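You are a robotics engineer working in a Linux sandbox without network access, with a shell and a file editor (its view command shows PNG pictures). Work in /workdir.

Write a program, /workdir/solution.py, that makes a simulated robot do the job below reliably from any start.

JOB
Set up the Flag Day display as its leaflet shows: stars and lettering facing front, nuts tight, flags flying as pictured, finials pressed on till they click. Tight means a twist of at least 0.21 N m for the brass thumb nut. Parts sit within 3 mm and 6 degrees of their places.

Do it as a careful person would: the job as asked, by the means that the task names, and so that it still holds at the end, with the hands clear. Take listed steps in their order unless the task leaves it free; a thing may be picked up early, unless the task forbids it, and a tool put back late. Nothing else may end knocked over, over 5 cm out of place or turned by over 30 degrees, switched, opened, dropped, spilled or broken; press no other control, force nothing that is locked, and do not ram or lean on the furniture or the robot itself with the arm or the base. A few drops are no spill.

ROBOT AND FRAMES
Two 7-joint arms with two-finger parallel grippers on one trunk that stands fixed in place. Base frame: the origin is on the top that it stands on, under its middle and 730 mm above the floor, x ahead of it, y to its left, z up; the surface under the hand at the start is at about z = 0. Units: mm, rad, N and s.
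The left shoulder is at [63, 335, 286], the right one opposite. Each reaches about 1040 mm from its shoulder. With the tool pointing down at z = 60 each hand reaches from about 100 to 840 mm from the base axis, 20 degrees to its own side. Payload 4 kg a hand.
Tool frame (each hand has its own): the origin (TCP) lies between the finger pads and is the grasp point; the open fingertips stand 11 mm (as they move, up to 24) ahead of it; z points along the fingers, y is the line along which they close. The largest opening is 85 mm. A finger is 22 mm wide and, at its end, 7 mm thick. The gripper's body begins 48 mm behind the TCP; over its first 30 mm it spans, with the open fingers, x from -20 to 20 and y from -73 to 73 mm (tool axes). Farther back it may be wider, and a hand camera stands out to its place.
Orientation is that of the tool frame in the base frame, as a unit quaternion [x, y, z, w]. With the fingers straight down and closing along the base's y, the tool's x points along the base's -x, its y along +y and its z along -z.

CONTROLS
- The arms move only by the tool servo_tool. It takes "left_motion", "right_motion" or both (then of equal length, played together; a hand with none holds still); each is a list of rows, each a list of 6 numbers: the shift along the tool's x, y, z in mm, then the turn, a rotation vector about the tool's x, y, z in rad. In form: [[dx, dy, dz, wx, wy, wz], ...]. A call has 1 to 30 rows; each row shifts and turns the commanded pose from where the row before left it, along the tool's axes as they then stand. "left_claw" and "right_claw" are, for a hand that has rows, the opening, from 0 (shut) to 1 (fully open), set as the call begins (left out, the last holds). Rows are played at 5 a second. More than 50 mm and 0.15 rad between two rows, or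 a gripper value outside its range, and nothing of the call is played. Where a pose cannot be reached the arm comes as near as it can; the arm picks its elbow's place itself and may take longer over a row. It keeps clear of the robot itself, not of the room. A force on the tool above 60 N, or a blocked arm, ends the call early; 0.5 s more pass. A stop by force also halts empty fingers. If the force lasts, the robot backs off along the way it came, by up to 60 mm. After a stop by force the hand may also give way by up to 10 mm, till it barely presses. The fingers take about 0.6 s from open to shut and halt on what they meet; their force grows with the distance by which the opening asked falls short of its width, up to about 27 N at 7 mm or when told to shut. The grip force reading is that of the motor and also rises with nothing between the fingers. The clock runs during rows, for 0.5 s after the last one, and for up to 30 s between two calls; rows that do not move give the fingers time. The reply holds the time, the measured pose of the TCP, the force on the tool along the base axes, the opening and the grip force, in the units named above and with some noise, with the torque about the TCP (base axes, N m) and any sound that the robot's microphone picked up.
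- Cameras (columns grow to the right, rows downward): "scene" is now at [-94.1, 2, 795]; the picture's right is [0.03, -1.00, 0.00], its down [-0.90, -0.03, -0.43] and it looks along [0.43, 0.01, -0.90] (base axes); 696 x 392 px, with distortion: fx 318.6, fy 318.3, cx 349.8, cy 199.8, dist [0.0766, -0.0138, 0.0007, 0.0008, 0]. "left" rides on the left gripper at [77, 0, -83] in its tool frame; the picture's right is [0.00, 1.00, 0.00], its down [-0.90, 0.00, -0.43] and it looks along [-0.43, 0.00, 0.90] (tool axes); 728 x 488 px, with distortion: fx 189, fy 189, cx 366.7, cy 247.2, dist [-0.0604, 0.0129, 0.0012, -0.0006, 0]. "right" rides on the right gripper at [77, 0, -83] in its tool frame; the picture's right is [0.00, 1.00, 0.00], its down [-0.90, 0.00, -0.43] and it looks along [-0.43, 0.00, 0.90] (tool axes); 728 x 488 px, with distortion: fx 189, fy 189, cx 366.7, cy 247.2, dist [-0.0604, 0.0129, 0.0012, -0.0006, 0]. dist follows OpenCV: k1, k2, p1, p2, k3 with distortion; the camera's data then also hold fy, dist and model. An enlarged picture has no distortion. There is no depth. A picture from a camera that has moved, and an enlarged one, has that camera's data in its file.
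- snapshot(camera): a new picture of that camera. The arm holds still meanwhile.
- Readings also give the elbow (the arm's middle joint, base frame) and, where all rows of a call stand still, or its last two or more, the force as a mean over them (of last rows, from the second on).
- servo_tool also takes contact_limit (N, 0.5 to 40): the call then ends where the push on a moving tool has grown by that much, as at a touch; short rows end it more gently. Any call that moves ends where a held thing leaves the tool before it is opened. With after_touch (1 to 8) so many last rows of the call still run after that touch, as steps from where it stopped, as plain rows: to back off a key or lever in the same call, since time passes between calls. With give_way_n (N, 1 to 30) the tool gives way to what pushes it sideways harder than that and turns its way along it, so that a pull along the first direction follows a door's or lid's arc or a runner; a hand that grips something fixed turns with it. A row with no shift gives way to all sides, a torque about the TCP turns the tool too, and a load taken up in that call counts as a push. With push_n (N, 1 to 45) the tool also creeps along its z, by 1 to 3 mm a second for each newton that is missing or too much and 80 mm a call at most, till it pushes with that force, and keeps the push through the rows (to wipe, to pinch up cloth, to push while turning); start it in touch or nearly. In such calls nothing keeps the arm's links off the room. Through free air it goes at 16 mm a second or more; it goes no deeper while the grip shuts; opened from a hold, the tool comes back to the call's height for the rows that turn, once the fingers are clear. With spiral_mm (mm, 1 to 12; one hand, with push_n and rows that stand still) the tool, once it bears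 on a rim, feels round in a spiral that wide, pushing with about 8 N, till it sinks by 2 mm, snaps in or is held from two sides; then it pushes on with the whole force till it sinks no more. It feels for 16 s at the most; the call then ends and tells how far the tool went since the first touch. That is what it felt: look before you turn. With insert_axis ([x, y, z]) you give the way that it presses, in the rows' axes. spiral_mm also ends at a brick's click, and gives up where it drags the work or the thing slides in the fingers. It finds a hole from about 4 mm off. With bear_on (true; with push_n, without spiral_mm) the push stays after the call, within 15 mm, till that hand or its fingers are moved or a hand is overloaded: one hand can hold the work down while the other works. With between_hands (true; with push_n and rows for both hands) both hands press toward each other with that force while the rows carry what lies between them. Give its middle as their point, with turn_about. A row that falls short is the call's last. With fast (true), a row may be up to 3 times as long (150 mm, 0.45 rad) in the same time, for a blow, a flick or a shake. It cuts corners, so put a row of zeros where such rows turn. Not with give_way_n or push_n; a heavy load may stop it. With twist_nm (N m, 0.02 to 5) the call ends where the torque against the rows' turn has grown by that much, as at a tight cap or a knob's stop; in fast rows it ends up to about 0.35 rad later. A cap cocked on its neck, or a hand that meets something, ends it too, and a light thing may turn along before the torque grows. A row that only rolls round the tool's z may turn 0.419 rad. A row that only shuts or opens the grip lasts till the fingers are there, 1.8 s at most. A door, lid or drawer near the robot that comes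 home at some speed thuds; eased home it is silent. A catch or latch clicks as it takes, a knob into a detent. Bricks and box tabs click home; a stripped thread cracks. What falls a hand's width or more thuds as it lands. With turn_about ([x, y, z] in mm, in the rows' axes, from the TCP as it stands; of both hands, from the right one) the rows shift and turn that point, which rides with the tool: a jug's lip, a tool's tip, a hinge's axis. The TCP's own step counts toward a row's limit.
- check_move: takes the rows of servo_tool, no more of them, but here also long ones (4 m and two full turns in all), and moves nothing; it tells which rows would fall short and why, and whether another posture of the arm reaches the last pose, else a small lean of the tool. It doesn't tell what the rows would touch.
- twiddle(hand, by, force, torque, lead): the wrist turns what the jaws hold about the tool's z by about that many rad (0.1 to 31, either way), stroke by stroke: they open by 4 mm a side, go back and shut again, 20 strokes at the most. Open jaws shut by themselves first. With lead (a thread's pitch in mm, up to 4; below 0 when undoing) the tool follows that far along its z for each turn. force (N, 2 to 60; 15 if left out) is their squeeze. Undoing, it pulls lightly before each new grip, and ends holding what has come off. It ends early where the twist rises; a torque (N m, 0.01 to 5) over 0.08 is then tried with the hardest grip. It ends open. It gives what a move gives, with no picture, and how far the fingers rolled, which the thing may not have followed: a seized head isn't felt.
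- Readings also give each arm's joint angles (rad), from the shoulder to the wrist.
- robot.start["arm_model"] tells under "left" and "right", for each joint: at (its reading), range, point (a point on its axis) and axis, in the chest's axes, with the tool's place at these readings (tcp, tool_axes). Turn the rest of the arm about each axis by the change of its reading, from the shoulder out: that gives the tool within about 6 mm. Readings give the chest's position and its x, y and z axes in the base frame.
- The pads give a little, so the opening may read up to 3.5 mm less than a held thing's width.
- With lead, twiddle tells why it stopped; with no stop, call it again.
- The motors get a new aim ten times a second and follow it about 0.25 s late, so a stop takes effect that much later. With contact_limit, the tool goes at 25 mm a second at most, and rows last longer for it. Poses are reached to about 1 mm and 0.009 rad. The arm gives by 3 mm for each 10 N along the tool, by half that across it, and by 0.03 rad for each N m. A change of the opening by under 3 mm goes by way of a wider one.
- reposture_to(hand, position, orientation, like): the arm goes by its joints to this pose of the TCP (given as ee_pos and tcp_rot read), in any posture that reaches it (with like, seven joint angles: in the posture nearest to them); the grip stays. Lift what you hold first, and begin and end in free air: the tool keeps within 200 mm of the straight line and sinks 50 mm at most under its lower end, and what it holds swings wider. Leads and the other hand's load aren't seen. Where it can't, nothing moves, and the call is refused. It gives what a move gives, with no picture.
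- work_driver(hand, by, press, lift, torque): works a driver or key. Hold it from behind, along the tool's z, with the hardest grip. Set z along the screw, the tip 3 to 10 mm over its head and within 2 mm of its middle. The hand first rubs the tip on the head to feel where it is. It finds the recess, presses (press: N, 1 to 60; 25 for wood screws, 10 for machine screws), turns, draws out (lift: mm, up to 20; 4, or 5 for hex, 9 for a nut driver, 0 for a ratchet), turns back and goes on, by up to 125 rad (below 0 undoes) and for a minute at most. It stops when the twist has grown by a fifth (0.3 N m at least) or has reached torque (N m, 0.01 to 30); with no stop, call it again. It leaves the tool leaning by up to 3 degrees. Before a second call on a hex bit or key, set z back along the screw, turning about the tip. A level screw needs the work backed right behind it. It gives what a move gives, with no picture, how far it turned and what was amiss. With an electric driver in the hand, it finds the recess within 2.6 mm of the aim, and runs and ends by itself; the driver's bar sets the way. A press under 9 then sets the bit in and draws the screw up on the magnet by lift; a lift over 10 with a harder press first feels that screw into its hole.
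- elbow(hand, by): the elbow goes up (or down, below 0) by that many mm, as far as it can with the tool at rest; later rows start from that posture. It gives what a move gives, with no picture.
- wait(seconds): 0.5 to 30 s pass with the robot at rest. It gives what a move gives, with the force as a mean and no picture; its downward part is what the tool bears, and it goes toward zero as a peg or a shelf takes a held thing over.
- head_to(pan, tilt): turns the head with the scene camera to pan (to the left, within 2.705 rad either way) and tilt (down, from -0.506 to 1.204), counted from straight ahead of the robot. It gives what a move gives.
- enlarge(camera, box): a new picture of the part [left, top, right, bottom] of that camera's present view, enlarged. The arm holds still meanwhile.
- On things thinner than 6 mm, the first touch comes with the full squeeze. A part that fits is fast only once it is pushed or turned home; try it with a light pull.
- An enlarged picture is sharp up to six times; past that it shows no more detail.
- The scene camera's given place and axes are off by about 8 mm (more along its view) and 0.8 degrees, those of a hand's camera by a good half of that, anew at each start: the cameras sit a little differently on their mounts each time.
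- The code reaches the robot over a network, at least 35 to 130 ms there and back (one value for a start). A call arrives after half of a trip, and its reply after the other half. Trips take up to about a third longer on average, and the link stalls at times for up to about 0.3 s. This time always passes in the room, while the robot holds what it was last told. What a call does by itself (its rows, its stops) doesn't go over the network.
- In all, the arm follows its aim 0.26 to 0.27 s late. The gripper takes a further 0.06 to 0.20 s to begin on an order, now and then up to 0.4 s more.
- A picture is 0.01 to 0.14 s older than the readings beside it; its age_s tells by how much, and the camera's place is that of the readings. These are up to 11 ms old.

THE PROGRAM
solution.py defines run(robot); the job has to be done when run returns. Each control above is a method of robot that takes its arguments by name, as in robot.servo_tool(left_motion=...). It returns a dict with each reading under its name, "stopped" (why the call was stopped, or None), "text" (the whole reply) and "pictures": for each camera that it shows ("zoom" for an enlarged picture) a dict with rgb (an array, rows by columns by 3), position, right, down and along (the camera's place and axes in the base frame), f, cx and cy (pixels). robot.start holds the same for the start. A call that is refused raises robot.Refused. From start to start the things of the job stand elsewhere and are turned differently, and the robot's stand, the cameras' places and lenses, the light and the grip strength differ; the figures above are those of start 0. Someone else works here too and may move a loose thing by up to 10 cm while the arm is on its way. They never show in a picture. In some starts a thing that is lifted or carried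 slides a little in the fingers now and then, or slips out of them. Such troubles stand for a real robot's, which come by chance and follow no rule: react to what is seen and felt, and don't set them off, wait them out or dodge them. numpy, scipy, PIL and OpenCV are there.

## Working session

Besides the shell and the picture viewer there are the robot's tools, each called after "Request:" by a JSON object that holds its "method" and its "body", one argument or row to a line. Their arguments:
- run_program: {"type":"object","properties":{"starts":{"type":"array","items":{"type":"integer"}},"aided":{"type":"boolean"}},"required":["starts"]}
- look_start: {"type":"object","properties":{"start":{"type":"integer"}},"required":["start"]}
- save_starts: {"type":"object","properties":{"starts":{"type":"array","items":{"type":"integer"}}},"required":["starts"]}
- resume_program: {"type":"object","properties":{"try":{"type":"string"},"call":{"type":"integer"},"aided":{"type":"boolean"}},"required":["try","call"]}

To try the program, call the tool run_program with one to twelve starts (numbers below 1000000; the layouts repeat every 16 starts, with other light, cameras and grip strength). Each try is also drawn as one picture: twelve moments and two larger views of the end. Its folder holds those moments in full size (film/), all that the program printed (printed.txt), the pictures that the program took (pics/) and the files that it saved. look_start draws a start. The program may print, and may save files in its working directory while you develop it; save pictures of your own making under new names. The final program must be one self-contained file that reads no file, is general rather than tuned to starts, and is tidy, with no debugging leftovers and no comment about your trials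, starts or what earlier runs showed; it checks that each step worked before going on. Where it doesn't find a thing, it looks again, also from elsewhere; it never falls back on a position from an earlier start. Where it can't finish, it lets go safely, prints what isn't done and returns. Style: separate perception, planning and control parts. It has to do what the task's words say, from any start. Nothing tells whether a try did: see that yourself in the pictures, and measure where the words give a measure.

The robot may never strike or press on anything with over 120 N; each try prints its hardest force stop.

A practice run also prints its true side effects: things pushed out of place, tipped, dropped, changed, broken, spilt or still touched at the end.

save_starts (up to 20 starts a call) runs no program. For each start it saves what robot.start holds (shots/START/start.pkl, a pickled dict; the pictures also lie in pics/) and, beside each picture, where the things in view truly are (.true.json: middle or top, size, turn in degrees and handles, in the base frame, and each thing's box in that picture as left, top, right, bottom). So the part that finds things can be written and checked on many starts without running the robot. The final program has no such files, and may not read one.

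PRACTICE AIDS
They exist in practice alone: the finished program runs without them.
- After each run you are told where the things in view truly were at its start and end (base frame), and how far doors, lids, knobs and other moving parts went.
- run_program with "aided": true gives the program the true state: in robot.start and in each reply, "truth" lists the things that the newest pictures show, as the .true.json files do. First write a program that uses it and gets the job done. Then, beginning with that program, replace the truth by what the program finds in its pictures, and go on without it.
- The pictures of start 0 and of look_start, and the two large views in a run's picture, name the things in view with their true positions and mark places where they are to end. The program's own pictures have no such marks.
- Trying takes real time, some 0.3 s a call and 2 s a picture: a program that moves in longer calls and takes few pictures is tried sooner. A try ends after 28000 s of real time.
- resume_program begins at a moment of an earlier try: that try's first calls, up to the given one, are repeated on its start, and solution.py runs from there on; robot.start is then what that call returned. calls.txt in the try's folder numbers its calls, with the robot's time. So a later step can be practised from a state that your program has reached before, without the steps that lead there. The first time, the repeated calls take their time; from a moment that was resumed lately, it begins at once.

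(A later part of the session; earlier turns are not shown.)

```bash
cd /workdir; cat src/c_planning.py
```

```text
# ======================================================================================
# Planning
# ======================================================================================

class Setback(Exception):
    """An attempt went wrong in a way that another attempt may mend."""


class DeadEnd(Exception):
    """The job cannot be finished."""


@dataclass(eq=False)
class Thing:
    shape: Shape
    pose: np.ndarray
    certainty: float = 0.0      # the score of the best picture of it
    outline: Shape = None       # what shows of it, if that is less than its shape

    def way_out(self):
        """The shift that frees it: along its own z if it stands in or on something, else off the table."""
        return 40 * self.pose[:3, 2] if upright(self.pose) and self.pose[2, 3] > 2 else 14 * Z

    def boxes(self):
        return [box.moved(self.pose) for box in self.shape.boxes]


class Arm:
    """One arm's kinematics. Postures come in arrays, one row of seven joint angles each."""
    LOWEST = np.array([-2.8, -1.2, -2.8, 0.3, -2.6, 0.2, -2.9])
    HIGHEST = np.array([2.8, 2.0, 2.8, 2.47, 2.6, 1.98, 2.9])
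    SWIVELS = (0.0, -0.6, 0.6, -1.2, 1.2)

    def __init__(self, side, model, chest):
        self.side, self.zero = side, np.array(model["at"])
        self.points = carry(chest, model["point"])
        self.axes = unit(np.array(model["axis"]) @ chest[:3, :3].T)
        self.tool = chest @ from_axes(model["tcp"], model["tool_axes"])
        self.spin = np.sign(self.axes[0, 2])
        self.parked = np.array([self.spin * (0.7 if side == "left" else 0.0), -0.25, 0.0, 1.5, 0.0, 1.89, 0.0])

    def forward(self, postures):
        """The tool's poses, and the points and directions of the joints' axes."""
        motion = np.tile(np.eye(4), (len(postures), 1, 1))
        points, axes = [], []
        for point, axis, angle in zip(self.points, self.axes, (postures - self.zero).T):
            points.append(motion[:, :3, :3] @ point + motion[:, :3, 3])
            axes.append(motion[:, :3, :3] @ axis)
            step = np.tile(np.eye(4), (len(postures), 1, 1))
            step[:, :3, :3] = Rotation.from_rotvec(angle[:, None] * axis).as_matrix()
            step[:, :3, 3] = point - step[:, :3, :3] @ point
            motion = motion @ step
        return motion @ self.tool, np.stack(points, axis=1), np.stack(axes, axis=1)

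    def solve(self, tools, swivel):
        """Postures that reach the poses with the third joint at swivel, and their strain (infinite if out of reach)."""
        wrists = tools[:, :3, 3] - WRIST_BACK * tools[:, :3, 2] - self.points[1]
        postures = np.tile([0.0, 0.4, 0.0, 1.6, 0.0, 1.1, 0.0], (len(tools), 1))
        postures[:, 0], postures[:, 2] = self.spin * np.arctan2(wrists[:, 1], wrists[:, 0]), swivel
        free, open_ = [0, 1, 3, 4, 5], np.arange(len(tools))
        for _ in range(18):
            now, points, axes = self.forward(postures[open_])
            goal, pointing = tools[open_], now[:, None, :3, 2]
            miss = np.c_[(goal[:, :3, 3] - now[:, :3, 3]) / 300, goal[:, :3, 2] - now[:, :3, 2]]
            slopes = np.concatenate([np.cross(axes, now[:, None, :3, 3] - points) / 300, np.cross(axes, pointing)], axis=2)[:, free]
            step = np.linalg.solve(slopes @ slopes.transpose(0, 2, 1) + 2e-3 * np.eye(5), slopes @ miss[:, :, None])[:, :, 0]
            postures[np.ix_(open_, free)] += step / np.maximum(1, np.abs(step).max(axis=1, keepdims=True) / 0.5)
            open_ = open_[np.abs(miss).max(axis=1) > 3e-3]
            if not len(open_):
                break
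        now, _, axes = self.forward(postures)
        x_now, x_goal = now[:, :3, 0], tools[:, :3, 0]
        postures[:, 6] = np.arctan2((np.cross(x_now, x_goal) * axes[:, 6]).sum(axis=1), (x_now * x_goal).sum(axis=1))
        slack = np.minimum(postures - self.LOWEST, self.HIGHEST - postures)
        strain = 0.4 * (np.clip(1 - slack / 0.3, 0, 1) ** 2).sum(axis=1) + 0.15 * np.abs(swivel)
        strain[(slack < 0).any(axis=1)] = np.inf
        strain[open_] = np.inf
        return postures, strain

    def joints(self, postures):
        """Shoulder, elbow, wrist and flange."""
        tools, points, _ = self.forward(postures)
        return points[:, 1], points[:, 3], points[:, 5], tools[:, :3, 3] - 175 * tools[:, :3, 2]

    def link_balls(self, postures):
        shoulder, elbow, wrist, flange = self.joints(postures)
        links = ((shoulder, elbow, 7), (elbow, wrist, 6), (wrist, flange, 3))
        centres = [start + share * (end - start) for start, end, count in links for share in np.arange(1, count + 1) / count]
        return np.stack(centres[2:], axis=1), np.array([50] * 4 + [62] + [46] * 5 + [54] + [42] * 3, float)

    def boxes(self, posture):
        shoulder, elbow, wrist, flange = (point[0] for point in self.joints(posture[None]))
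        tool = self.forward(posture[None])[0][0]
        return [Box.along(shoulder * (1, 1, 0), shoulder, 55), Box.along(shoulder, elbow, 58), Box.along(elbow, wrist, 52),
                Box.along(wrist, flange, 48), Box.spanning((-58, 104), (-73, 73), (-190, 24)).moved(tool)]


def crowding(centres, radii, margins, boxes):
    """For each row of balls, how far they intrude on their margins around the boxes; infinite where they would touch."""
    cost, middles = np.zeros(len(centres)), centres.mean(axis=1)
    nearby = (np.linalg.norm(centres - middles[:, None], axis=2) + radii + margins).max(axis=1)
    for box in boxes:
        rows = np.flatnonzero((box.gaps(middles) < nearby) & np.isfinite(cost))
        gaps = box.gaps(centres[rows]) - radii
        cost[rows] += np.where(gaps.min(axis=1) < 0.3, np.inf, np.maximum(1 - (gaps / margins).min(axis=1), 0) ** 2)
    return cost


def hand_crowding(tools, bulk, boxes, extra=0.0):
    """The crowding of balls that ride with the tool: those near the fingertips need the least margin."""
    margins = np.clip(4 + 0.1 * (20 - bulk[:, 2]), 4, 30) + extra
    return crowding(carry_each(tools, bulk[:, :3]), bulk[:, 3], margins, boxes)


def arm_crowding(arm, postures, boxes):
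    centres, radii = arm.link_balls(postures)
    return crowding(centres, radii, np.full(len(radii), 45.0), boxes)


def rate(arm, strokes, bulk, boxes):
    """The cost of each stroke (a few tool poses that are passed in one posture), and the posture for its last pose."""
    count, length = strokes.shape[:2]
    cost = hand_crowding(strokes.reshape(-1, 4, 4), bulk, boxes).reshape(count, length).max(axis=1)
    best, chosen = np.full(count, np.inf), np.zeros((count, 7))
    for swivel in Arm.SWIVELS:
        rows = np.flatnonzero(np.isfinite(cost) & (best > 0.15 * abs(swivel) + 0.05))
        if len(rows):
            postures, strain = arm.solve(strokes[rows].reshape(-1, 4, 4), swivel)
            valid = np.isfinite(strain)
            strain[valid] += arm_crowding(arm, postures[valid], boxes)
            strain, postures = strain.reshape(-1, length).max(axis=1), postures.reshape(-1, length, 7)
            strain[np.ptp(postures, axis=1).max(axis=1) > 1.5] = np.inf
            better = strain < best[rows]
            best[rows[better]], chosen[rows[better]] = strain[better], postures[better, -1]
    return cost + best, chosen


# ---- Grips ----

@dataclass(eq=False)
class Grip:
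    tool: np.ndarray        # the tool's pose in the part's frame
    cost: float


def grip_at(tips, azimuth, tilt, width, cost=0.0):
    """A grip with the fingertips at that point of the part, turned about its z and tilted about the closing line."""
    tool = shift(*tips) @ turn(azimuth * Z) @ TOOL_DOWN @ turn(tilt * DEG * Y) @ shift(z=-fingertip(width))
    return Grip(tool, cost + 0.25 * (tilt / 30) ** 2)


def corner_drop(tilt):
    """How far below the middle of a tilted fingertip its corner lies."""
    return 9.0 * abs(np.sin(tilt * DEG))


def plinth_grips():
    return [grip_at((x, 0, 2 + corner_drop(tilt)), azimuth, tilt, 58, (x / 80) ** 2)
            for x, azimuth, tilt in product((-75, -60, -40, -20, 0, 20, 40, 60, 75), (0, np.pi), (-30, -15, 0, 15, 30))]


def arch_grips():
    return [grip_at((x, 0, z), azimuth, tilt, 54, (x / 50) ** 2 + (z - 22) / 60)
            for x, z, azimuth, tilt in product((-25, 0, 25), (22, 36), (0, np.pi), (-40, -25, -12, 0, 12, 25, 40))]


def nut_grips():
    return [grip_at((0, 0, 3), 0, 0, 28)]


def plaque_grips():
    return [grip_at((x, 0, z), azimuth, tilt, 6, (x / 60) ** 2 + (z - 22) / 40)
            for x, z, azimuth, tilt in product((-38, -30, 30, 38), (26, 30, 34), (0, np.pi), range(-40, 41, 10))]


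def flag_grips(shape):
    """At the top of the staff: with the fingers on both sides of the banner, or in its plane and above it."""
    top = STAFF_LENGTH[shape.colour]
    astride = [grip_at((0, 0, top - depth), azimuth, tilt, 8, 0.02 * (24 - depth) + 0.03 * azimuth)
               for depth, azimuth, tilt in product((24, 17, 11), (0, np.pi), range(-44, 45, 11))]
    above = [grip_at((0, y, top - 13 + corner_drop(tilt)), azimuth, tilt, 8, 0.15 + 0.02 * abs(y))
             for y, azimuth, tilt in product((-4, 0, 4), (np.pi / 2, -np.pi / 2), range(-45, 46, 15))]
    return astride + above


def finial_grips():
    return [grip_at((x, 0, z + corner_drop(tilt)), 0, tilt, 16, 0.03 * abs(x) + 0.03 * (z - 3))
            for x, z, tilt in product((-3, 0, 3), (3, 9), range(-45, 46, 15))]


def likes_of(shape, pose):
    """The poses in which a thing of that shape looks and works the same."""
    count = {FINIAL: 24, NUT: 12, PLINTH: 2}.get(shape, 1)
    angles = np.linspace(0, 2 * np.pi, count, endpoint=False)
    return np.array([pose @ turn(angle * Z) for angle in angles])


@dataclass(eq=False)
class Reach:
    """A way to get at a part: its pose (one of its likes) and the posture in which the hand hovers over it."""
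    part: np.ndarray
    hover: np.ndarray
    posture: np.ndarray
    cost: float


def best_reaches(arm, grips, parts, way, bulk, boxes):
    """For each grip the best of the part's poses; way(tool) is the shift from there to where the hand hovers."""
    tools = [part @ grip for grip in grips for part in parts]
    strokes = np.array([[frame(share * way(tool)) @ tool for share in (0.0, 0.3, 1.0)] for tool in tools])
    cost, postures = rate(arm, strokes, bulk, boxes)
    cost = cost + 0.03 * np.abs(postures[:, 6])
    rows = np.arange(len(grips)) * len(parts) + cost.reshape(len(grips), -1).argmin(axis=1)
    return [Reach(parts[row % len(parts)], strokes[row, -1], postures[row], cost[row]) for row in rows]


def best_viewpoint(arm, target, span, bulk, boxes, azimuth=None, across=None):
    """A pose, with its posture and cost, from which the hand's camera sees the target from about that far.
    azimuth is the preferred turn of the hand; across is the normal of a plane that is not to be seen edge-on."""
    asides = (0.0,) if across is None else (0.0, -0.8, 0.8)
    options = list(product(np.arange(12) * 30 * DEG, (0, -20 * DEG, 20 * DEG, -40 * DEG, 40 * DEG), (1.0, 0.8), asides))
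    tools = np.array([frame(target) @ turn(yaw * Z) @ TOOL_DOWN @ turn(tilt * Y) @ shift(-55, aside * share * span, 83 - share * span)
                      for yaw, tilt, share, aside in options])
    yaw, tilt, share, _ = np.transpose(options)
    eyes = carry_each(tools, np.array([CAMERA_AT]))[:, 0]
    rows = np.arange(len(tools)) if across is None else np.flatnonzero(np.abs(unit(eyes - target) @ across) > 0.55)
    cost, postures = rate(arm, tools[rows, None], bulk + (0, 0, 0, 12), boxes)
    cost += (tilt ** 2 + 1 - share)[rows] + (0.1 * np.abs(postures[:, 6]) if azimuth is None else 1 - np.cos(yaw[rows] - azimuth))
    if across is not None:
        cost += 0.3 * (eyes[rows, 0] > target[0])
    best = cost.argmin()
    return tools[rows[best]], postures[best], cost[best]


# ---- Routes ----

def near_upper_arm(arm, postures, tools, bulk):
    """Infinite for the postures in which something that rides with the tool comes near the arm's own upper link."""
    shoulder, elbow = (point[:, None] for point in arm.joints(postures)[:2])
    centres, link = carry_each(tools, bulk[:, :3]) - shoulder, elbow - shoulder
    shares = np.clip((centres * link).sum(axis=2) / (link * link).sum(axis=2), 0, 1)
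    gaps = np.linalg.norm(centres - shares[..., None] * link, axis=2) - bulk[:, 3]
    return np.where(gaps.min(axis=1) < 75, np.inf, 0.0)


def swing_costs(arm, starts, ends, bulk, boxes, samples=32):
    """The cost of going by the joints from each start posture to its end posture."""
    postures = np.linspace(starts, ends, samples, axis=1).reshape(-1, 7)
    tools = arm.forward(postures)[0]
    cost = 2 * hand_crowding(tools, bulk + (0, 0, 0, 5), boxes, extra=22.0) + arm_crowding(arm, postures, boxes)
    cost += near_upper_arm(arm, postures, tools, bulk)
    cost, places = cost.reshape(-1, samples), tools[:, :3, 3].reshape(-1, samples, 3)
    lean = np.arccos(np.clip(-tools[:, 2, 2], -1, 1)).reshape(-1, samples)
    line = np.linspace(places[:, 0], places[:, -1], samples, axis=1)
    astray = (places[:, :, 2].min(axis=1) < line[:, :, 2].min(axis=1) - 40) | (np.linalg.norm(places - line, axis=2).max(axis=1) > 170)
    return np.where(astray, np.inf, cost.max(axis=1) + cost.mean(axis=1) + 0.5 * np.maximum(lean - 0.8, 0).max(axis=1))


def exits(arm, tool, posture, bulk, boxes):
    """Postures out in the open that straight moves from the tool's pose lead to, and the cost of each move."""
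    slants = [unit(np.array([np.cos(a), np.sin(a), 0.5])) for a in np.arange(8) * 45 * DEG]
    ways, lengths = np.array([Z, -tool[:3, 2]] + slants), np.arange(0, 301, 10.0)
    tools = np.array([frame(length * way) @ tool for way in ways for length in lengths])
    postures, strain = arm.solve(tools, posture[2])
    cost = hand_crowding(tools, bulk, boxes) + arm_crowding(arm, postures, boxes)
    cost[~np.isfinite(strain) | (np.abs(postures - posture).max(axis=1) > 1.5)] = np.inf
    cost, postures = cost.reshape(len(ways), -1), postures.reshape(len(ways), -1, 7)
    cost[:, 0], postures[:, 0] = 0.0, posture
    cost = np.maximum.accumulate(cost, axis=1) + lengths / 1000
    stops = [0, 3, 6, 10, 14, 19, 24, 30]
    others, toll = postures[1:, stops[1:]].reshape(-1, 7), cost[1:, stops[1:]].ravel() + 0.15
    best = np.argsort(toll + swing_costs(arm, others, others, bulk, boxes, samples=1))[:3]
    postures, cost = np.vstack([postures[0, stops], others[best]]), np.append(cost[0, stops], toll[best])
    return postures[np.isfinite(cost)], cost[np.isfinite(cost)]


def plan_route(arm, start, start_posture, goal, goal_posture, bulk, boxes):
    """Straight out, across by the joints (if that is better, by way of a further posture) and straight in.
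    Returns the postures between these legs."""
    def table(starts, ends):
        pairs = np.array(list(product(starts, ends)))
        return swing_costs(arm, pairs[:, 0], pairs[:, 1], bulk, boxes).reshape(len(starts), len(ends))

    outs, out_cost = exits(arm, start, start_posture, bulk, boxes)
    ins, in_cost = exits(arm, goal, goal_posture, bulk, boxes)
    direct = out_cost[:, None] + table(outs, ins) + in_cost
    i, j = np.unravel_index(direct.argmin(), direct.shape)
    best, route = direct[i, j], [outs[i], ins[j]]
    if best > 0.9:
        random = np.random.default_rng(0)
        vias = outs[-1] + random.uniform(size=(400, 1)) * (ins[-1] - outs[-1]) + (0, -0.2, 0, 0, 0, 0, 0)
        vias = np.clip(vias + random.normal(size=vias.shape) * (0.25, 0.25, 0, 0.3, 0.2, 0.2, 0.8), Arm.LOWEST, Arm.HIGHEST)
        vias = vias[swing_costs(arm, vias, vias, bulk, boxes, samples=1) < 0.2][:30]
        if len(vias):
            first, second = out_cost[:, None] + table(outs, vias), in_cost[:, None] + table(ins, vias)
            total = first.min(axis=0) + second.min(axis=0) + 0.3
            k = total.argmin()
            if total[k] < best:
                best, route = total[k], [outs[first[:, k].argmin()], vias[k], ins[second[:, k].argmin()]]
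    if not np.isfinite(best):
        raise Setback(f"no clear route for the {arm.side} arm")
    return np.array(route)


# ---- The steps of the leaflet ----

HOVER = 55.0            # how high over a loose part the hand stops to look
STRAIGHT = 2.5 * DEG    # a banner that is turned by less flies as pictured


@dataclass(eq=False)
class Step:
    name: str
    shape: Shape
    base: "Step"            # the step of the part that this one goes on
    seat: np.ndarray        # where the part ends, in the frame of that part
    entry: float = 0.0      # how far it slides along its z to get there
    grips: list = None
    width: float = 0.0      # of the part between the fingers
    play: float = 12.0      # by how much more the fingers open around it
    thing: Thing = None     # the part, once it is in place

    def goal(self):
        return self.base.thing.pose @ self.seat if self.base else self.seat

    def twist(self):
        """By how much a flag is turned about its staff, out of the plane of the display."""
        local = inverse(self.base.thing.pose) @ self.thing.pose
        wanted = unit(np.cross(Y, local[:3, 2])) * np.sign(self.seat[0, 0])
        return np.arctan2(np.cross(wanted, local[:3, 0]) @ local[:3, 2], wanted @ local[:3, 0])


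def banner_set(colour, lean):
    """The inner banners are set a little towards the back, so that a finger fits between each and the next staff."""
    return 0.0 if colour == "red" else 2 * DEG * (-1 if lean < 0 else 1)


def leaflet_steps():
    """The foot's step, and the others in the leaflet's order; the steps of one list may be taken in any order."""
    ear_top = FOOT_TOP + PLINTH_HEIGHT + EAR_HEIGHT
    foot = Step("foot", FOOT, None, None)
    plinth = Step("plinth", PLINTH, foot, shift(0, STUD_Y, FOOT_TOP), STUD_TOP - FOOT_TOP, plinth_grips(), 58)
    arch = Step("arch", ARCH, foot, shift(0, STUD_Y, ear_top - EAR_HEIGHT), STUD_TOP - ear_top + EAR_HEIGHT, arch_grips(), 54)
    nuts = [Step(f"{side} nut", NUT, foot, shift(x, STUD_Y, ear_top), STUD_TOP - ear_top, nut_grips(), 28)
            for side, x in (("left", -STUD_X), ("right", STUD_X))]
    plaque = Step("plaque", PLAQUE, foot, shift(0, SLOT_Y, FOOT_TOP - SLOT_DEPTH), SLOT_DEPTH, plaque_grips(), 6)
    flags = [Step(f"{'' if lean == 0 else 'right ' if lean > 0 else 'left '}{colour} flag", FLAGS[colour], arch,
                  socket_mouth(lean, y) @ shift(z=-SOCKET_DEPTH) @ turn(banner_set(colour, lean) * Z), SOCKET_DEPTH,
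                  flag_grips(FLAGS[colour]), 8, 14) for colour, lean, y in SOCKETS]
    finials = [Step(f"finial of the {flag.name}", FINIAL, flag, shift(z=STAFF_LENGTH[flag.shape.colour] - FINIAL_SOCKET),
                    FINIAL_SOCKET, finial_grips(), 16) for flag in reversed(flags)]
    return foot, [[plinth], [arch], nuts, [plaque], flags[:1], flags[1:3], flags[3:], finials]


class Room:
    """What is known of the table: the foot, the loose and the mounted parts, and what else is in the way."""

    def __init__(self, columns, right_limit):
        self.foot, self.leaflets, self.loose, self.mounted = None, [], [], []
        self.stands = list(columns)         # boxes that stay put
        self.right_limit = right_limit      # the arms keep to the left of this y, for the wall's sake

    def things(self):
        return ([self.foot] if self.foot else []) + self.leaflets + self.loose + self.mounted

    def boxes(self, without=None):
        far = (-2000, 2000)
        boxes = TRUNK + self.stands + [Box.spanning(far, far, (-500, -2)), Box.spanning(far, (-2000, self.right_limit), far)]
        if self.foot is None:
            return boxes + [Box.spanning((120, 900), far, (0, 200)), Box.spanning((610, 900), far, (0, 270))]
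        boxes.append(Box.spanning((60, 900), (self.foot.pose[1, 3] + 520, 2000), (0, 80)))
        return boxes + [box for thing in self.things() if thing is not without for box in thing.boxes()]

    def known(self, shape):
        """The loose things of that shape, the surest first."""
        return sorted((thing for thing in self.loose if thing.shape is shape), key=lambda thing: -thing.certainty)

    @staticmethod
    def missing(shape, things):
        """Whether the kit has more parts of that shape than these things hold."""
        return sum(thing.shape is shape for thing in things) < KIT[shape]

    def add_stand(self, box):
        self.stands = [stand for stand in self.stands if distance(stand.pose, box.pose) > 40] + [box]

    def move_foot(self, pose):
        """Takes a new measure of the foot; what is mounted on it goes along."""
        motion = pose @ inverse(self.foot.pose)
        for thing in [self.foot] + self.mounted:
            thing.pose = motion @ thing.pose


@dataclass(eq=False)
class Plan:
    arm: Arm
    step: Step
    thing: Thing
    grip: np.ndarray
    pick: Reach
    cost: float


def pick_reaches(arm, step, grips, thing, boxes):
    """Parts that stand in something are approached along their own z, the others along the fingers."""
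    def way(tool):
        return HOVER * (unit(thing.way_out()) if np.linalg.norm(thing.way_out()) > 20 else -tool[:3, 2])

    return best_reaches(arm, grips, likes_of(step.shape, thing.pose), way, hand_balls(step.width + step.play), boxes)


def seat_reaches(arm, step, grips, boxes):
    """The part hovers over the mouth of its seat, where the hand's camera should see its lower end."""
    way = (step.entry + 20) * step.goal()[:3, 2]
    reaches = best_reaches(arm, grips, likes_of(step.shape, step.goal()), lambda tool: way, hand_balls(step.width), boxes)
    lower_end = step.goal()[:3, 3] + way + np.outer((0, 10), unit(way))
    for reach in reaches:
        if np.isfinite(reach.cost) and any(box.hides(carry(reach.hover, CAMERA_AT), lower_end).any() for box in boxes):
            reach.cost += 0.6
    return reaches


class HoleSearch:
    """Where to try next for a hole that should lie at (0, 0), given where it was not."""

    def __init__(self):
        self.spots = np.array(list(product(np.arange(-5, 5.01, 0.2), repeat=2)))
        far = np.linalg.norm(self.spots, axis=1)
        self.belief, self.errors = (1 + (far / 1.2) ** 2) ** -2.5, []
        self.aim = np.zeros(2)

    def missed_at(self, spot):
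        self.belief *= 1 - 0.9 * np.exp(-(np.linalg.norm(self.spots - spot, axis=1) / 0.8) ** 4)
        self.errors.append(spot - self.aim)
        side = int(np.sqrt(len(self.spots)))
        best = self.spots[cv2.GaussianBlur(self.belief.reshape(side, side), (0, 0), 2.5).argmax()]
        self.aim = best - np.clip(np.sum(self.errors, axis=0) / (len(self.errors) + 1), -1.5, 1.5)


def plan_stage(arms, tolls, steps, things, room):
    """Shares out the things among steps that take the same kind of part, and plans the first of these steps.
    tolls tells for each arm what it costs to bring it into play."""
    grips = steps[0].grips
    tools, plans = [grip.tool for grip in grips], {}
    for arm, other in zip(arms, reversed(arms)):
        parked = other.boxes(other.parked)
        seats = [seat_reaches(arm, step, tools, room.boxes() + parked) for step in steps]
        picks = [pick_reaches(arm, steps[0], tools, thing, room.boxes(without=thing) + parked) for thing in things]
        for (i, step), (j, thing) in product(enumerate(steps), enumerate(things)):
            costs = [grip.cost + pick.cost + seat.cost for grip, pick, seat in zip(grips, picks[j], seats[i])]
            best = int(np.argmin(costs))
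            plan = Plan(arm, step, thing, tools[best], picks[j][best], costs[best] + tolls[arm.side])
            plans[i, j] = min(plan, plans.get((i, j), plan), key=lambda option: option.cost)
    table = np.array([[min(plans[i, j].cost, 100.0) for j in range(len(things))] for i in range(len(steps))])
    chosen = [plans[pair] for pair in zip(*linear_sum_assignment(table)) if np.isfinite(plans[pair].cost)]
    if not chosen:
        raise Setback(f"no way to take a part for the {steps[0].name} and seat it")
    return min(chosen, key=lambda plan: tolls[plan.arm.side])


def plan_regrip(arms, tolls, step, room):
    """Plans to take hold of a mounted finial, by its bulb."""
    grips = [grip_at((0, 0, 14), 0, tilt, step.width) for tilt in range(-45, 46, 15)]
    plans = []
    for arm, other in zip(arms, reversed(arms)):
        boxes = room.boxes(without=step.thing) + other.boxes(other.parked)
        picks = pick_reaches(arm, step, [grip.tool for grip in grips], step.thing, boxes)
        plans += [Plan(arm, step, step.thing, grip.tool, pick, grip.cost + pick.cost + tolls[arm.side]) for grip, pick in zip(grips, picks)]
    best = min(plans, key=lambda plan: plan.cost)
    if not np.isfinite(best.cost):
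        raise Setback(f"no way to take hold of the {step.name}")
    return best


def free_roll(arm, posture, bulk, boxes):
    """How far the hand can roll back (below zero) and forth about its z from that posture.
    The elbow swivels along with a roll, to the side that spares the last joint."""
    ends = []
    for sense in (-1, 1):
        rolls = sense * np.arange(0, max(2.7 + sense * posture[6], 0.1), 0.1)
        tools = arm.forward(posture[None])[0][0] @ np.array([turn(roll * Z) for roll in rolls])
        one, other = (arm.solve(tools, posture[2] + side * 0.5 * rolls)[0] for side in (-1, 1))
        postures = np.where(np.abs(one[:, 6:]) < np.abs(other[:, 6:]), one, other)
        blocked = np.flatnonzero((hand_crowding(tools, bulk, boxes) > 0.35) | (arm_crowding(arm, postures, boxes) > 0.6))
        ends.append(rolls[max(blocked[0] - 1, 0)] if len(blocked) else rolls[-1])
    return ends


def carried_bulk(shape, in_hand, opening):
    held = shape.balls.copy()
    held[:, :3] = carry(in_hand, held[:, :3])
    return np.vstack([hand_balls(opening), held])
```

```bash
cd /workdir; cat src/d_control.py; cat dev/tail.py
```

```text
# ======================================================================================
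# Control
# ======================================================================================

STILL = [0.0] * 6


class Link:
    """Calls the robot and keeps its newest readings."""

    def __init__(self, robot):
        self.robot, self.readings = robot, dict(robot.start)
        self.clicks = 0

    def call(self, control, **arguments):
        try:
            reply = getattr(self.robot, control)(**arguments)
        except self.robot.Refused as refusal:
            raise Setback(f"{control} was refused: {refusal}") from refusal
        self.readings.update(reply)
        self.clicks += any(sound in str(reply.get("heard")) for sound in ("snap", "click"))
        return reply


def stated_pose(picture):
    return from_axes(picture["position"], (picture["right"], picture["down"], picture["along"]))


class Camera:
    def __init__(self, link, name):
        self.link, self.name = link, name
        self.first = link.readings["pictures"][name]
        self.wood = None

    def take(self, pose, points):
        """A picture, enlarged so that it just holds the points if any are given; pose is where the camera is."""
        if points is None:
            return self.link.call("snapshot", camera=self.name)["pictures"][self.name]
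        local = carry(inverse(pose), points)
        rays = np.c_[np.clip(local[:, :2] / np.maximum(local[:, 2:], 1.0), -2, 2), np.ones(len(local))]
        lens = np.array([[self.first["f"], 0, self.first["cx"]], [0, self.first["fy"], self.first["cy"]], [0, 0, 1]])
        pixels = cv2.projectPoints(rays, np.zeros(3), np.zeros(3), lens, np.asarray(self.first["dist"], float))[0][:, 0]
        size = np.array(self.first["rgb"].shape[1::-1])
        low, high = np.clip(pixels.min(axis=0), 0, size), np.clip(pixels.max(axis=0), 0, size)
        span = size * np.clip(((high - low) / size).max(), 1 / 6, 1)
        corner = np.clip((low + high - span) / 2, 0, size - span)
        return self.link.call("enlarge", camera=self.name, box=[int(n) for n in (*corner, *(corner + span))])["pictures"]["zoom"]

    def view(self, picture, pose):
        view = View(picture, pose)
        if self.wood is None:
            self.wood = wood_colour(view)
        view.wood = self.wood
        return view


class Head:
    def __init__(self, link):
        self.link, self.camera = link, Camera(link, "scene")

    def look(self, pan):
        self.link.call("head_to", pan=float(pan), tilt=1.05)
        picture = self.camera.take(None, None)
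        return self.camera.view(picture, stated_pose(picture))


def rows_through(poses):
    """Rows of servo_tool that lead from the first pose through the others."""
    steps = [inverse(a) @ b for a, b in zip(poses, poses[1:])]
    return [[float(value) for value in (*step[:3, 3], *rotation_vector(step))] for step in steps]


def rows_between(start, goal, pace):
    """Rows for the straight way between two poses, at most pace mm each."""
    count = int(np.ceil(max(distance(start, goal) / pace, angle_between(start, goal) / 0.12, 1e-3)))
    return rows_through([blend(start, goal, share) for share in np.linspace(0, 1, count + 1)])


def rolling_rows(angle, sink=0.0, pace=0.41):
    """Rows that roll the tool about its z while it goes along it."""
    count = max(1, int(np.ceil(abs(angle) / pace)))
    return [[0.0, 0.0, float(sink / count), 0.0, 0.0, float(angle / count)]] * count


class Hand:
    """One arm with its gripper and its camera."""

    def __init__(self, link, side):
        self.link, self.side, self.camera = link, side, Camera(link, side)
        self.arm = Arm(side, link.readings["arm_model"][side], from_axes(link.readings["chest position"], link.readings["chest axes"]))
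        self.stated_mount = inverse(self.arm.forward(self.posture[None])[0][0]) @ stated_pose(self.camera.first)
        self.mount, self.calibrated = self.stated_mount, False
        self.aim = self.tool                        # the commanded pose, which rows are counted from
        self.load, self.in_hand = None, None        # the shape that is held, and its pose in the tool frame

    def reading(self, name):
        return np.array(self.link.readings[f"{self.side}_{name}"], float)

    @property
    def tool(self):
        return frame(self.reading("ee_pos"), Rotation.from_quat(self.reading("tcp_rot")).as_matrix())

    @property
    def posture(self):
        return self.reading("joint angles")

    @property
    def opening(self):
        return float(self.reading("gripper_width"))

    @property
    def held(self):
        return self.tool @ self.in_hand

    def bulk(self):
        return carried_bulk(self.load, self.in_hand, self.opening) if self.load else hand_balls(self.opening)

    def rightmost(self):
        """The least y of the arm and its hand."""
        centres, radii = self.arm.link_balls(self.posture[None])
        bulk = self.bulk()
        return min((centres[0, :, 1] - radii).min(), (carry(self.tool, bulk[:, :3])[:, 1] - bulk[:, 3]).min())

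    def look(self, points=None, screens=()):
        """A view of the points. The picture's axes tell the tool's turn more finely than its reading does."""
        picture = self.camera.take(self.tool @ self.mount, points)
        tool = frame(self.reading("ee_pos"), (stated_pose(picture) @ inverse(self.stated_mount))[:3, :3])
        view = self.camera.view(picture, tool @ self.mount)
        view.tool, view.screens = tool, [box.moved(tool) for box in hand_boxes(self.opening)] + list(screens)
        return view

    def sees(self, points, across):
        """Whether the camera has the points in a near and free view that is not edge-on to the plane with that normal."""
        camera = self.tool @ self.mount
        local = carry(inverse(camera), points)
        inside = (np.abs(local[:, :2]) < local[:, 2:] * (1.3, 0.9)).all() and local[:, 2].max() < 380
        hidden = any(box.moved(self.tool).hides(camera[:3, 3], points).any() for box in hand_boxes(self.opening))
        return inside and not hidden and abs(unit(camera[:3, 3] - points.mean(axis=0)) @ across) > 0.4

    def play(self, rows, opening=None, **options):
        """Plays rows and keeps track of the commanded pose. Returns the reply."""
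        if opening is not None:
            options[f"{self.side}_claw"] = float(np.clip(opening / FULL_OPENING, 0, 1))
        reply = self.link.call("servo_tool", **{f"{self.side}_motion": rows}, **options)
        line = [self.aim]
        for row in rows:
            line += [line[-1] @ nudge(np.multiply(row, share)) for share in np.linspace(0.1, 1, 10)]
        if "push_n" in options or "give_way_n" in options or "twist_nm" in options and reply["stopped"]:
            self.aim = self.tool
        elif reply["stopped"]:
            self.aim = min(line, key=lambda pose: distance(pose, self.tool) + 100 * angle_between(pose, self.tool))
        else:
            self.aim = line[-1]
        if reply["stopped"] and not options.keys() & {"contact_limit", "push_n", "twist_nm"}:
            raise Setback(f"the {self.side} arm was stopped: {reply['stopped']}")
        return reply

    def glide(self, goal, pace=30.0, opening=None):
        """Goes straight to the pose."""
        rows = rows_between(self.aim, goal, pace) + [STILL]
        for first in range(0, len(rows), 30):
            self.play(rows[first:first + 30], opening)
        if distance(self.tool, goal) > 12:
            raise Setback(f"the {self.side} arm fell short of its goal")

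    def feel_towards(self, goal, force, pace=5.0, **options):
        """Goes straight towards the pose till it is there or meets that force. Returns the reply."""
        rows = rows_between(self.aim, goal, max(pace, distance(self.aim, goal) / 28))
        return self.play(rows + [STILL], contact_limit=force, **options)

    def move_by(self, way, pace=12.0):
        self.glide(frame(way) @ self.aim, pace)

    def swing(self, posture):
        tool = self.arm.forward(posture[None])[0][0]
        reply = self.link.call("reposture_to", hand=self.side, position=tool[:3, 3].tolist(), like=posture.tolist(),
                               orientation=Rotation.from_matrix(tool[:3, :3]).as_quat().tolist())
        self.aim = tool
        if reply["stopped"] or distance(self.tool, tool) > 12:
            self.aim = self.tool
            raise Setback(f"the {self.side} arm did not get across: {reply['stopped']}")

    def travel(self, goal, posture, boxes):
        """Takes the tool, with what it holds, around the boxes to the pose."""
        if np.abs(posture - self.posture).max() < 0.12 and distance(self.tool, goal) < 25:
            return self.glide(goal)
        route = plan_route(self.arm, self.tool, self.posture, goal, posture, self.bulk(), boxes)
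        out = self.arm.forward(route[:1])[0][0]
        if distance(self.tool, out) > 5:
            self.glide(out)
        for stop in route[1:]:
            self.swing(stop)
        if distance(self.aim, goal) > 2:
            self.glide(goal)

    def set_fingers(self, opening):
        if abs(opening - self.opening) > 1.5:
            self.play([STILL] * 2, opening)

    def squeeze(self):
        self.play([STILL] * 3, 0.0)

    def holds(self, width):
        return width - 4.5 < self.opening < width + 2.5


# ---------------- development only ----------------
import os as _os, pickle as _pickle, time as _time, traceback as _tb, sys as _sys
_LOG = open('log.txt', 'w', buffering=1); _N = [0, 0]; _T0 = _time.time()
def _f(a):
    if isinstance(a, Fit): return 'fit[sup %.2f/%.2f n %d v %s mr %s sd %s]' % (a.support, a.weakest, a.count, np.round(a.values[:3], 2), np.round(a.values[3:6] * 1e3, 1), np.round(a.spread[:3], 2))
    if isinstance(a, np.ndarray) and a.shape == (4, 4): return '<%.2f %.2f %.2f | %.2f %.2f %.2f>' % (*a[:3, 3], *(Rotation.from_matrix(a[:3, :3]).as_euler('xyz') / DEG))
    if isinstance(a, np.ndarray): return str(np.round(a, 2).tolist())
    if isinstance(a, (float, np.floating)): return '%.2f' % a
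    return str(a)
def trace(*a, show=None):
    tag = ''
    if show:
        v, shape, pose = show; im = v.rgb.copy()
        pts, n, h = visible_edges(shape, inverse(v.pose) @ pose, v)
        for u, hh in zip(v.project(carry(pose, pts)), h): cv2.circle(im, (int(u[0] * 16), int(u[1] * 16)), 12, (255, 255, 0) if hh else (0, 255, 0), -1, cv2.LINE_AA, 4)
        _N[1] += 1; tag = ' @o%03d' % _N[1]; cv2.imwrite('o%03d.jpg' % _N[1], im[:, :, ::-1], [1, 90])
    _LOG.write('* ' + ' '.join(_f(x) for x in a) + tag + '\n')
def true_state(job, step):
    t = job.link.readings.get('truth'); key = step.shape.name.split()[0]
    if t:
        for x in (t['things'] if isinstance(t, dict) else t):
            if key in x['name'] and ('flag' in x['name']) == ('flag' in step.shape.name or key == 'plaque') and np.linalg.norm(np.array(x['centre']) - step.goal()[:3, 3]) < 140: _LOG.write('  truth %s\n' % {k: v for k, v in x.items() if k != 'box'})
_SHAPES = {s.name: s for s in [FOOT, PLINTH, ARCH, NUT, FINIAL, LEAFLET, PLAQUE, *FLAGS.values()]}
_SHAPES['in holder'] = PLAQUE_IN_HOLDER; _JOB = []
_init = Job.__init__
def _init2(self, robot): _init(self, robot); _JOB[:] = [self]
Job.__init__ = _init2
def _name(s): return s and next(k for k, v in _SHAPES.items() if v is s)
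def _state(job):
    P = job.place; steps = [job.foot] + [s for st in job.stages for s in st]; T = P.room.things()
    ix = lambda t: T.index(t) if t in T else None
    return dict(things=[(t.shape.name, t.pose, t.certainty, _name(t.outline)) for t in T], steps={s.name: ix(s.thing) for s in steps},
                room={k: [ix(t) for t in getattr(P.room, k)] for k in ('leaflets', 'loose', 'mounted')},
                stands=[(b.pose, b.half) for b in P.room.stands], limit=P.room.right_limit, hand=P.hand.side, wood=P.head.camera.wood,
                hands={s: (h.stated_mount, h.mount, h.calibrated, h.camera.wood, h.load and h.load.name, h.in_hand, h.aim) for s, h in P.hands.items()},
                readings={k: v for k, v in P.link.readings.items() if k != 'pictures'}, start=P.link.robot.first, last=job.last_spot,
                source=job.handling and job.handling.source and job.handling.source.pose)
def checkpoint(place, step=None, **extra):
    _pickle.dump((_state(_JOB[0]), step and step.name, extra), open('state_%d.pkl' % _N[0], 'wb')); _LOG.write('# checkpoint %d\n' % _N[0])
def _restore(robot, path):
    S, stepname, extra = _pickle.load(open(path, 'rb')); now = robot.start; robot.start = robot.first = S['start']
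    job = Job(robot); P = job.place; P.link.readings.update(S['readings']); P.link.readings.update({k: v for k, v in now.items() if k != 'pictures'})
    T = [Thing(_SHAPES[t[0]], t[1], t[2], _SHAPES.get(t[3]) if len(t) > 3 else None) for t in S['things']]; P.room.foot = T[0]
    for k, v in S['room'].items(): setattr(P.room, k, [T[i] for i in v])
    steps = {s.name: s for s in [job.foot] + [s for st in job.stages for s in st]}
    for n, i in S['steps'].items(): steps[n].thing = None if i is None else T[i]
    for b in S['stands']: P.room.add_stand(Box(*b))
    P.room.right_limit = S['limit']; P.hand = P.hands[S['hand']]; P.head.camera.wood = S['wood']; job.last_spot = S.get('last')
    for s, (sm, m, c, w, l, ih, aim) in S['hands'].items():
        h = P.hands[s]; h.aim = aim; h.stated_mount, h.mount, h.calibrated, h.camera.wood, h.load, h.in_hand = sm, m, c, w, l and _SHAPES[l], ih
    if stepname:
        H = job.handling = Handling(P, steps[stepname]); H.like = extra.get('like'); H.way_out = H.goal()[:3, 2]
        if S.get('source') is not None: H.source = Thing(H.shape, S['source'])
    return job
def _short(l):
    for a, b in (('np.float64', ''), (" hand): the force on the tool changed by as much as was asked; the commanded pose now lies on the row's line, as far along as the tool got", ') TOUCH'), ('stopped=stopped in ', ''), ("'camera': ", ''), ("'contact_limit'", 'lim'), ("'right_claw'", 'claw'), ("'left_claw'", 'claw'), (', ', ' '), ('[0.0 0.0 0.0]', '0')): l = l.replace(a, b)
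    return l
class _Spy:
    def __init__(s, r): s.r, s.start, s.first, s.Refused = r, r.start, r.start, r.Refused
    def __getattr__(s, name):
        def call(**k):
            side = k.get('hand') or ('left' if 'left_motion' in k else 'right'); rows = k.get(side + '_motion')
            a = {x: (round(y, 2) if isinstance(y, float) else y) for x, y in k.items() if 'motion' not in x and x not in ('position', 'orientation', 'like', 'hand')}
            try: r = getattr(s.r, name)(**k)
            except s.Refused as e: _LOG.write('REFUSED %s %s %s\n' % (name, k, e)); raise
            _N[0] += 1; line = '%d %s %s' % (_N[0], name[:5], a or '')
            if rows: line += ' %dr%s' % (len(rows), _f(np.sum(rows, axis=0)[:3]))
            if side + '_ee_pos' in r and name not in ('head_to',):
                line += ' %s t%.0f p%s F%s w%s g%.0f' % (side[0], r['clock'], r[side + '_ee_pos'], r[side + '_force'], r[side + '_gripper_width'], r[side + '_grasp_force'])
                if 'like' in k: line += ' dq%.2f' % np.abs(np.array(k['like']) - r[side + '_joint angles']).max()
                known = tuple(x + ':' for x in r)
                line += ' ' + ' | '.join(l for l in r['text'].split('\n') if l.strip() and not l.startswith(known))
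                line += ''.join(' %s=%s' % (x, r[x]) for x in r if r[x] is not None and 'joints allow' not in x and not x.startswith('stopped in') and x not in ('text', 'pictures', 'clock', 'truth') and not x.startswith(('left_', 'right_', 'chest', 'head ')))
            _LOG.write(_short(line) + '\n'); return r
        return call
_look = Hand.look
def _keep(self, *a, **k):
    v = _look(self, *a, **k)
    _pickle.dump(dict(png=cv2.imencode('.png', v.rgb)[1], pose=v.pose, f=v.f, centre=v.centre, wood=v.wood, tool=v.tool, opening=self.opening, in_hand=self.in_hand,
                      screens=[(type(b).__name__, b.pose, b.half) for b in v.screens]), open('v%d.pkl' % _N[0], 'wb')); return v
Hand.look = _keep
_run = run
def run(robot):
    spy = _Spy(robot)
    try:
        if RESUME:
            _N[0] = int(RESUME.split('_')[-1][:-4]); experiment(_restore(spy, RESUME))
        else: _run(spy)
    except Exception: _LOG.write(_tb.format_exc()); print(_tb.format_exc()[-600:])
    _LOG.write('END real %.0f s\n' % (_time.time() - _T0))
def experiment(job):
    if job.handling: H = job.handling; H.measure_grip(); H.insert(); H.let_go(); H.inspect(); job.handling = None
    job.do_all()
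RESUME = None
```

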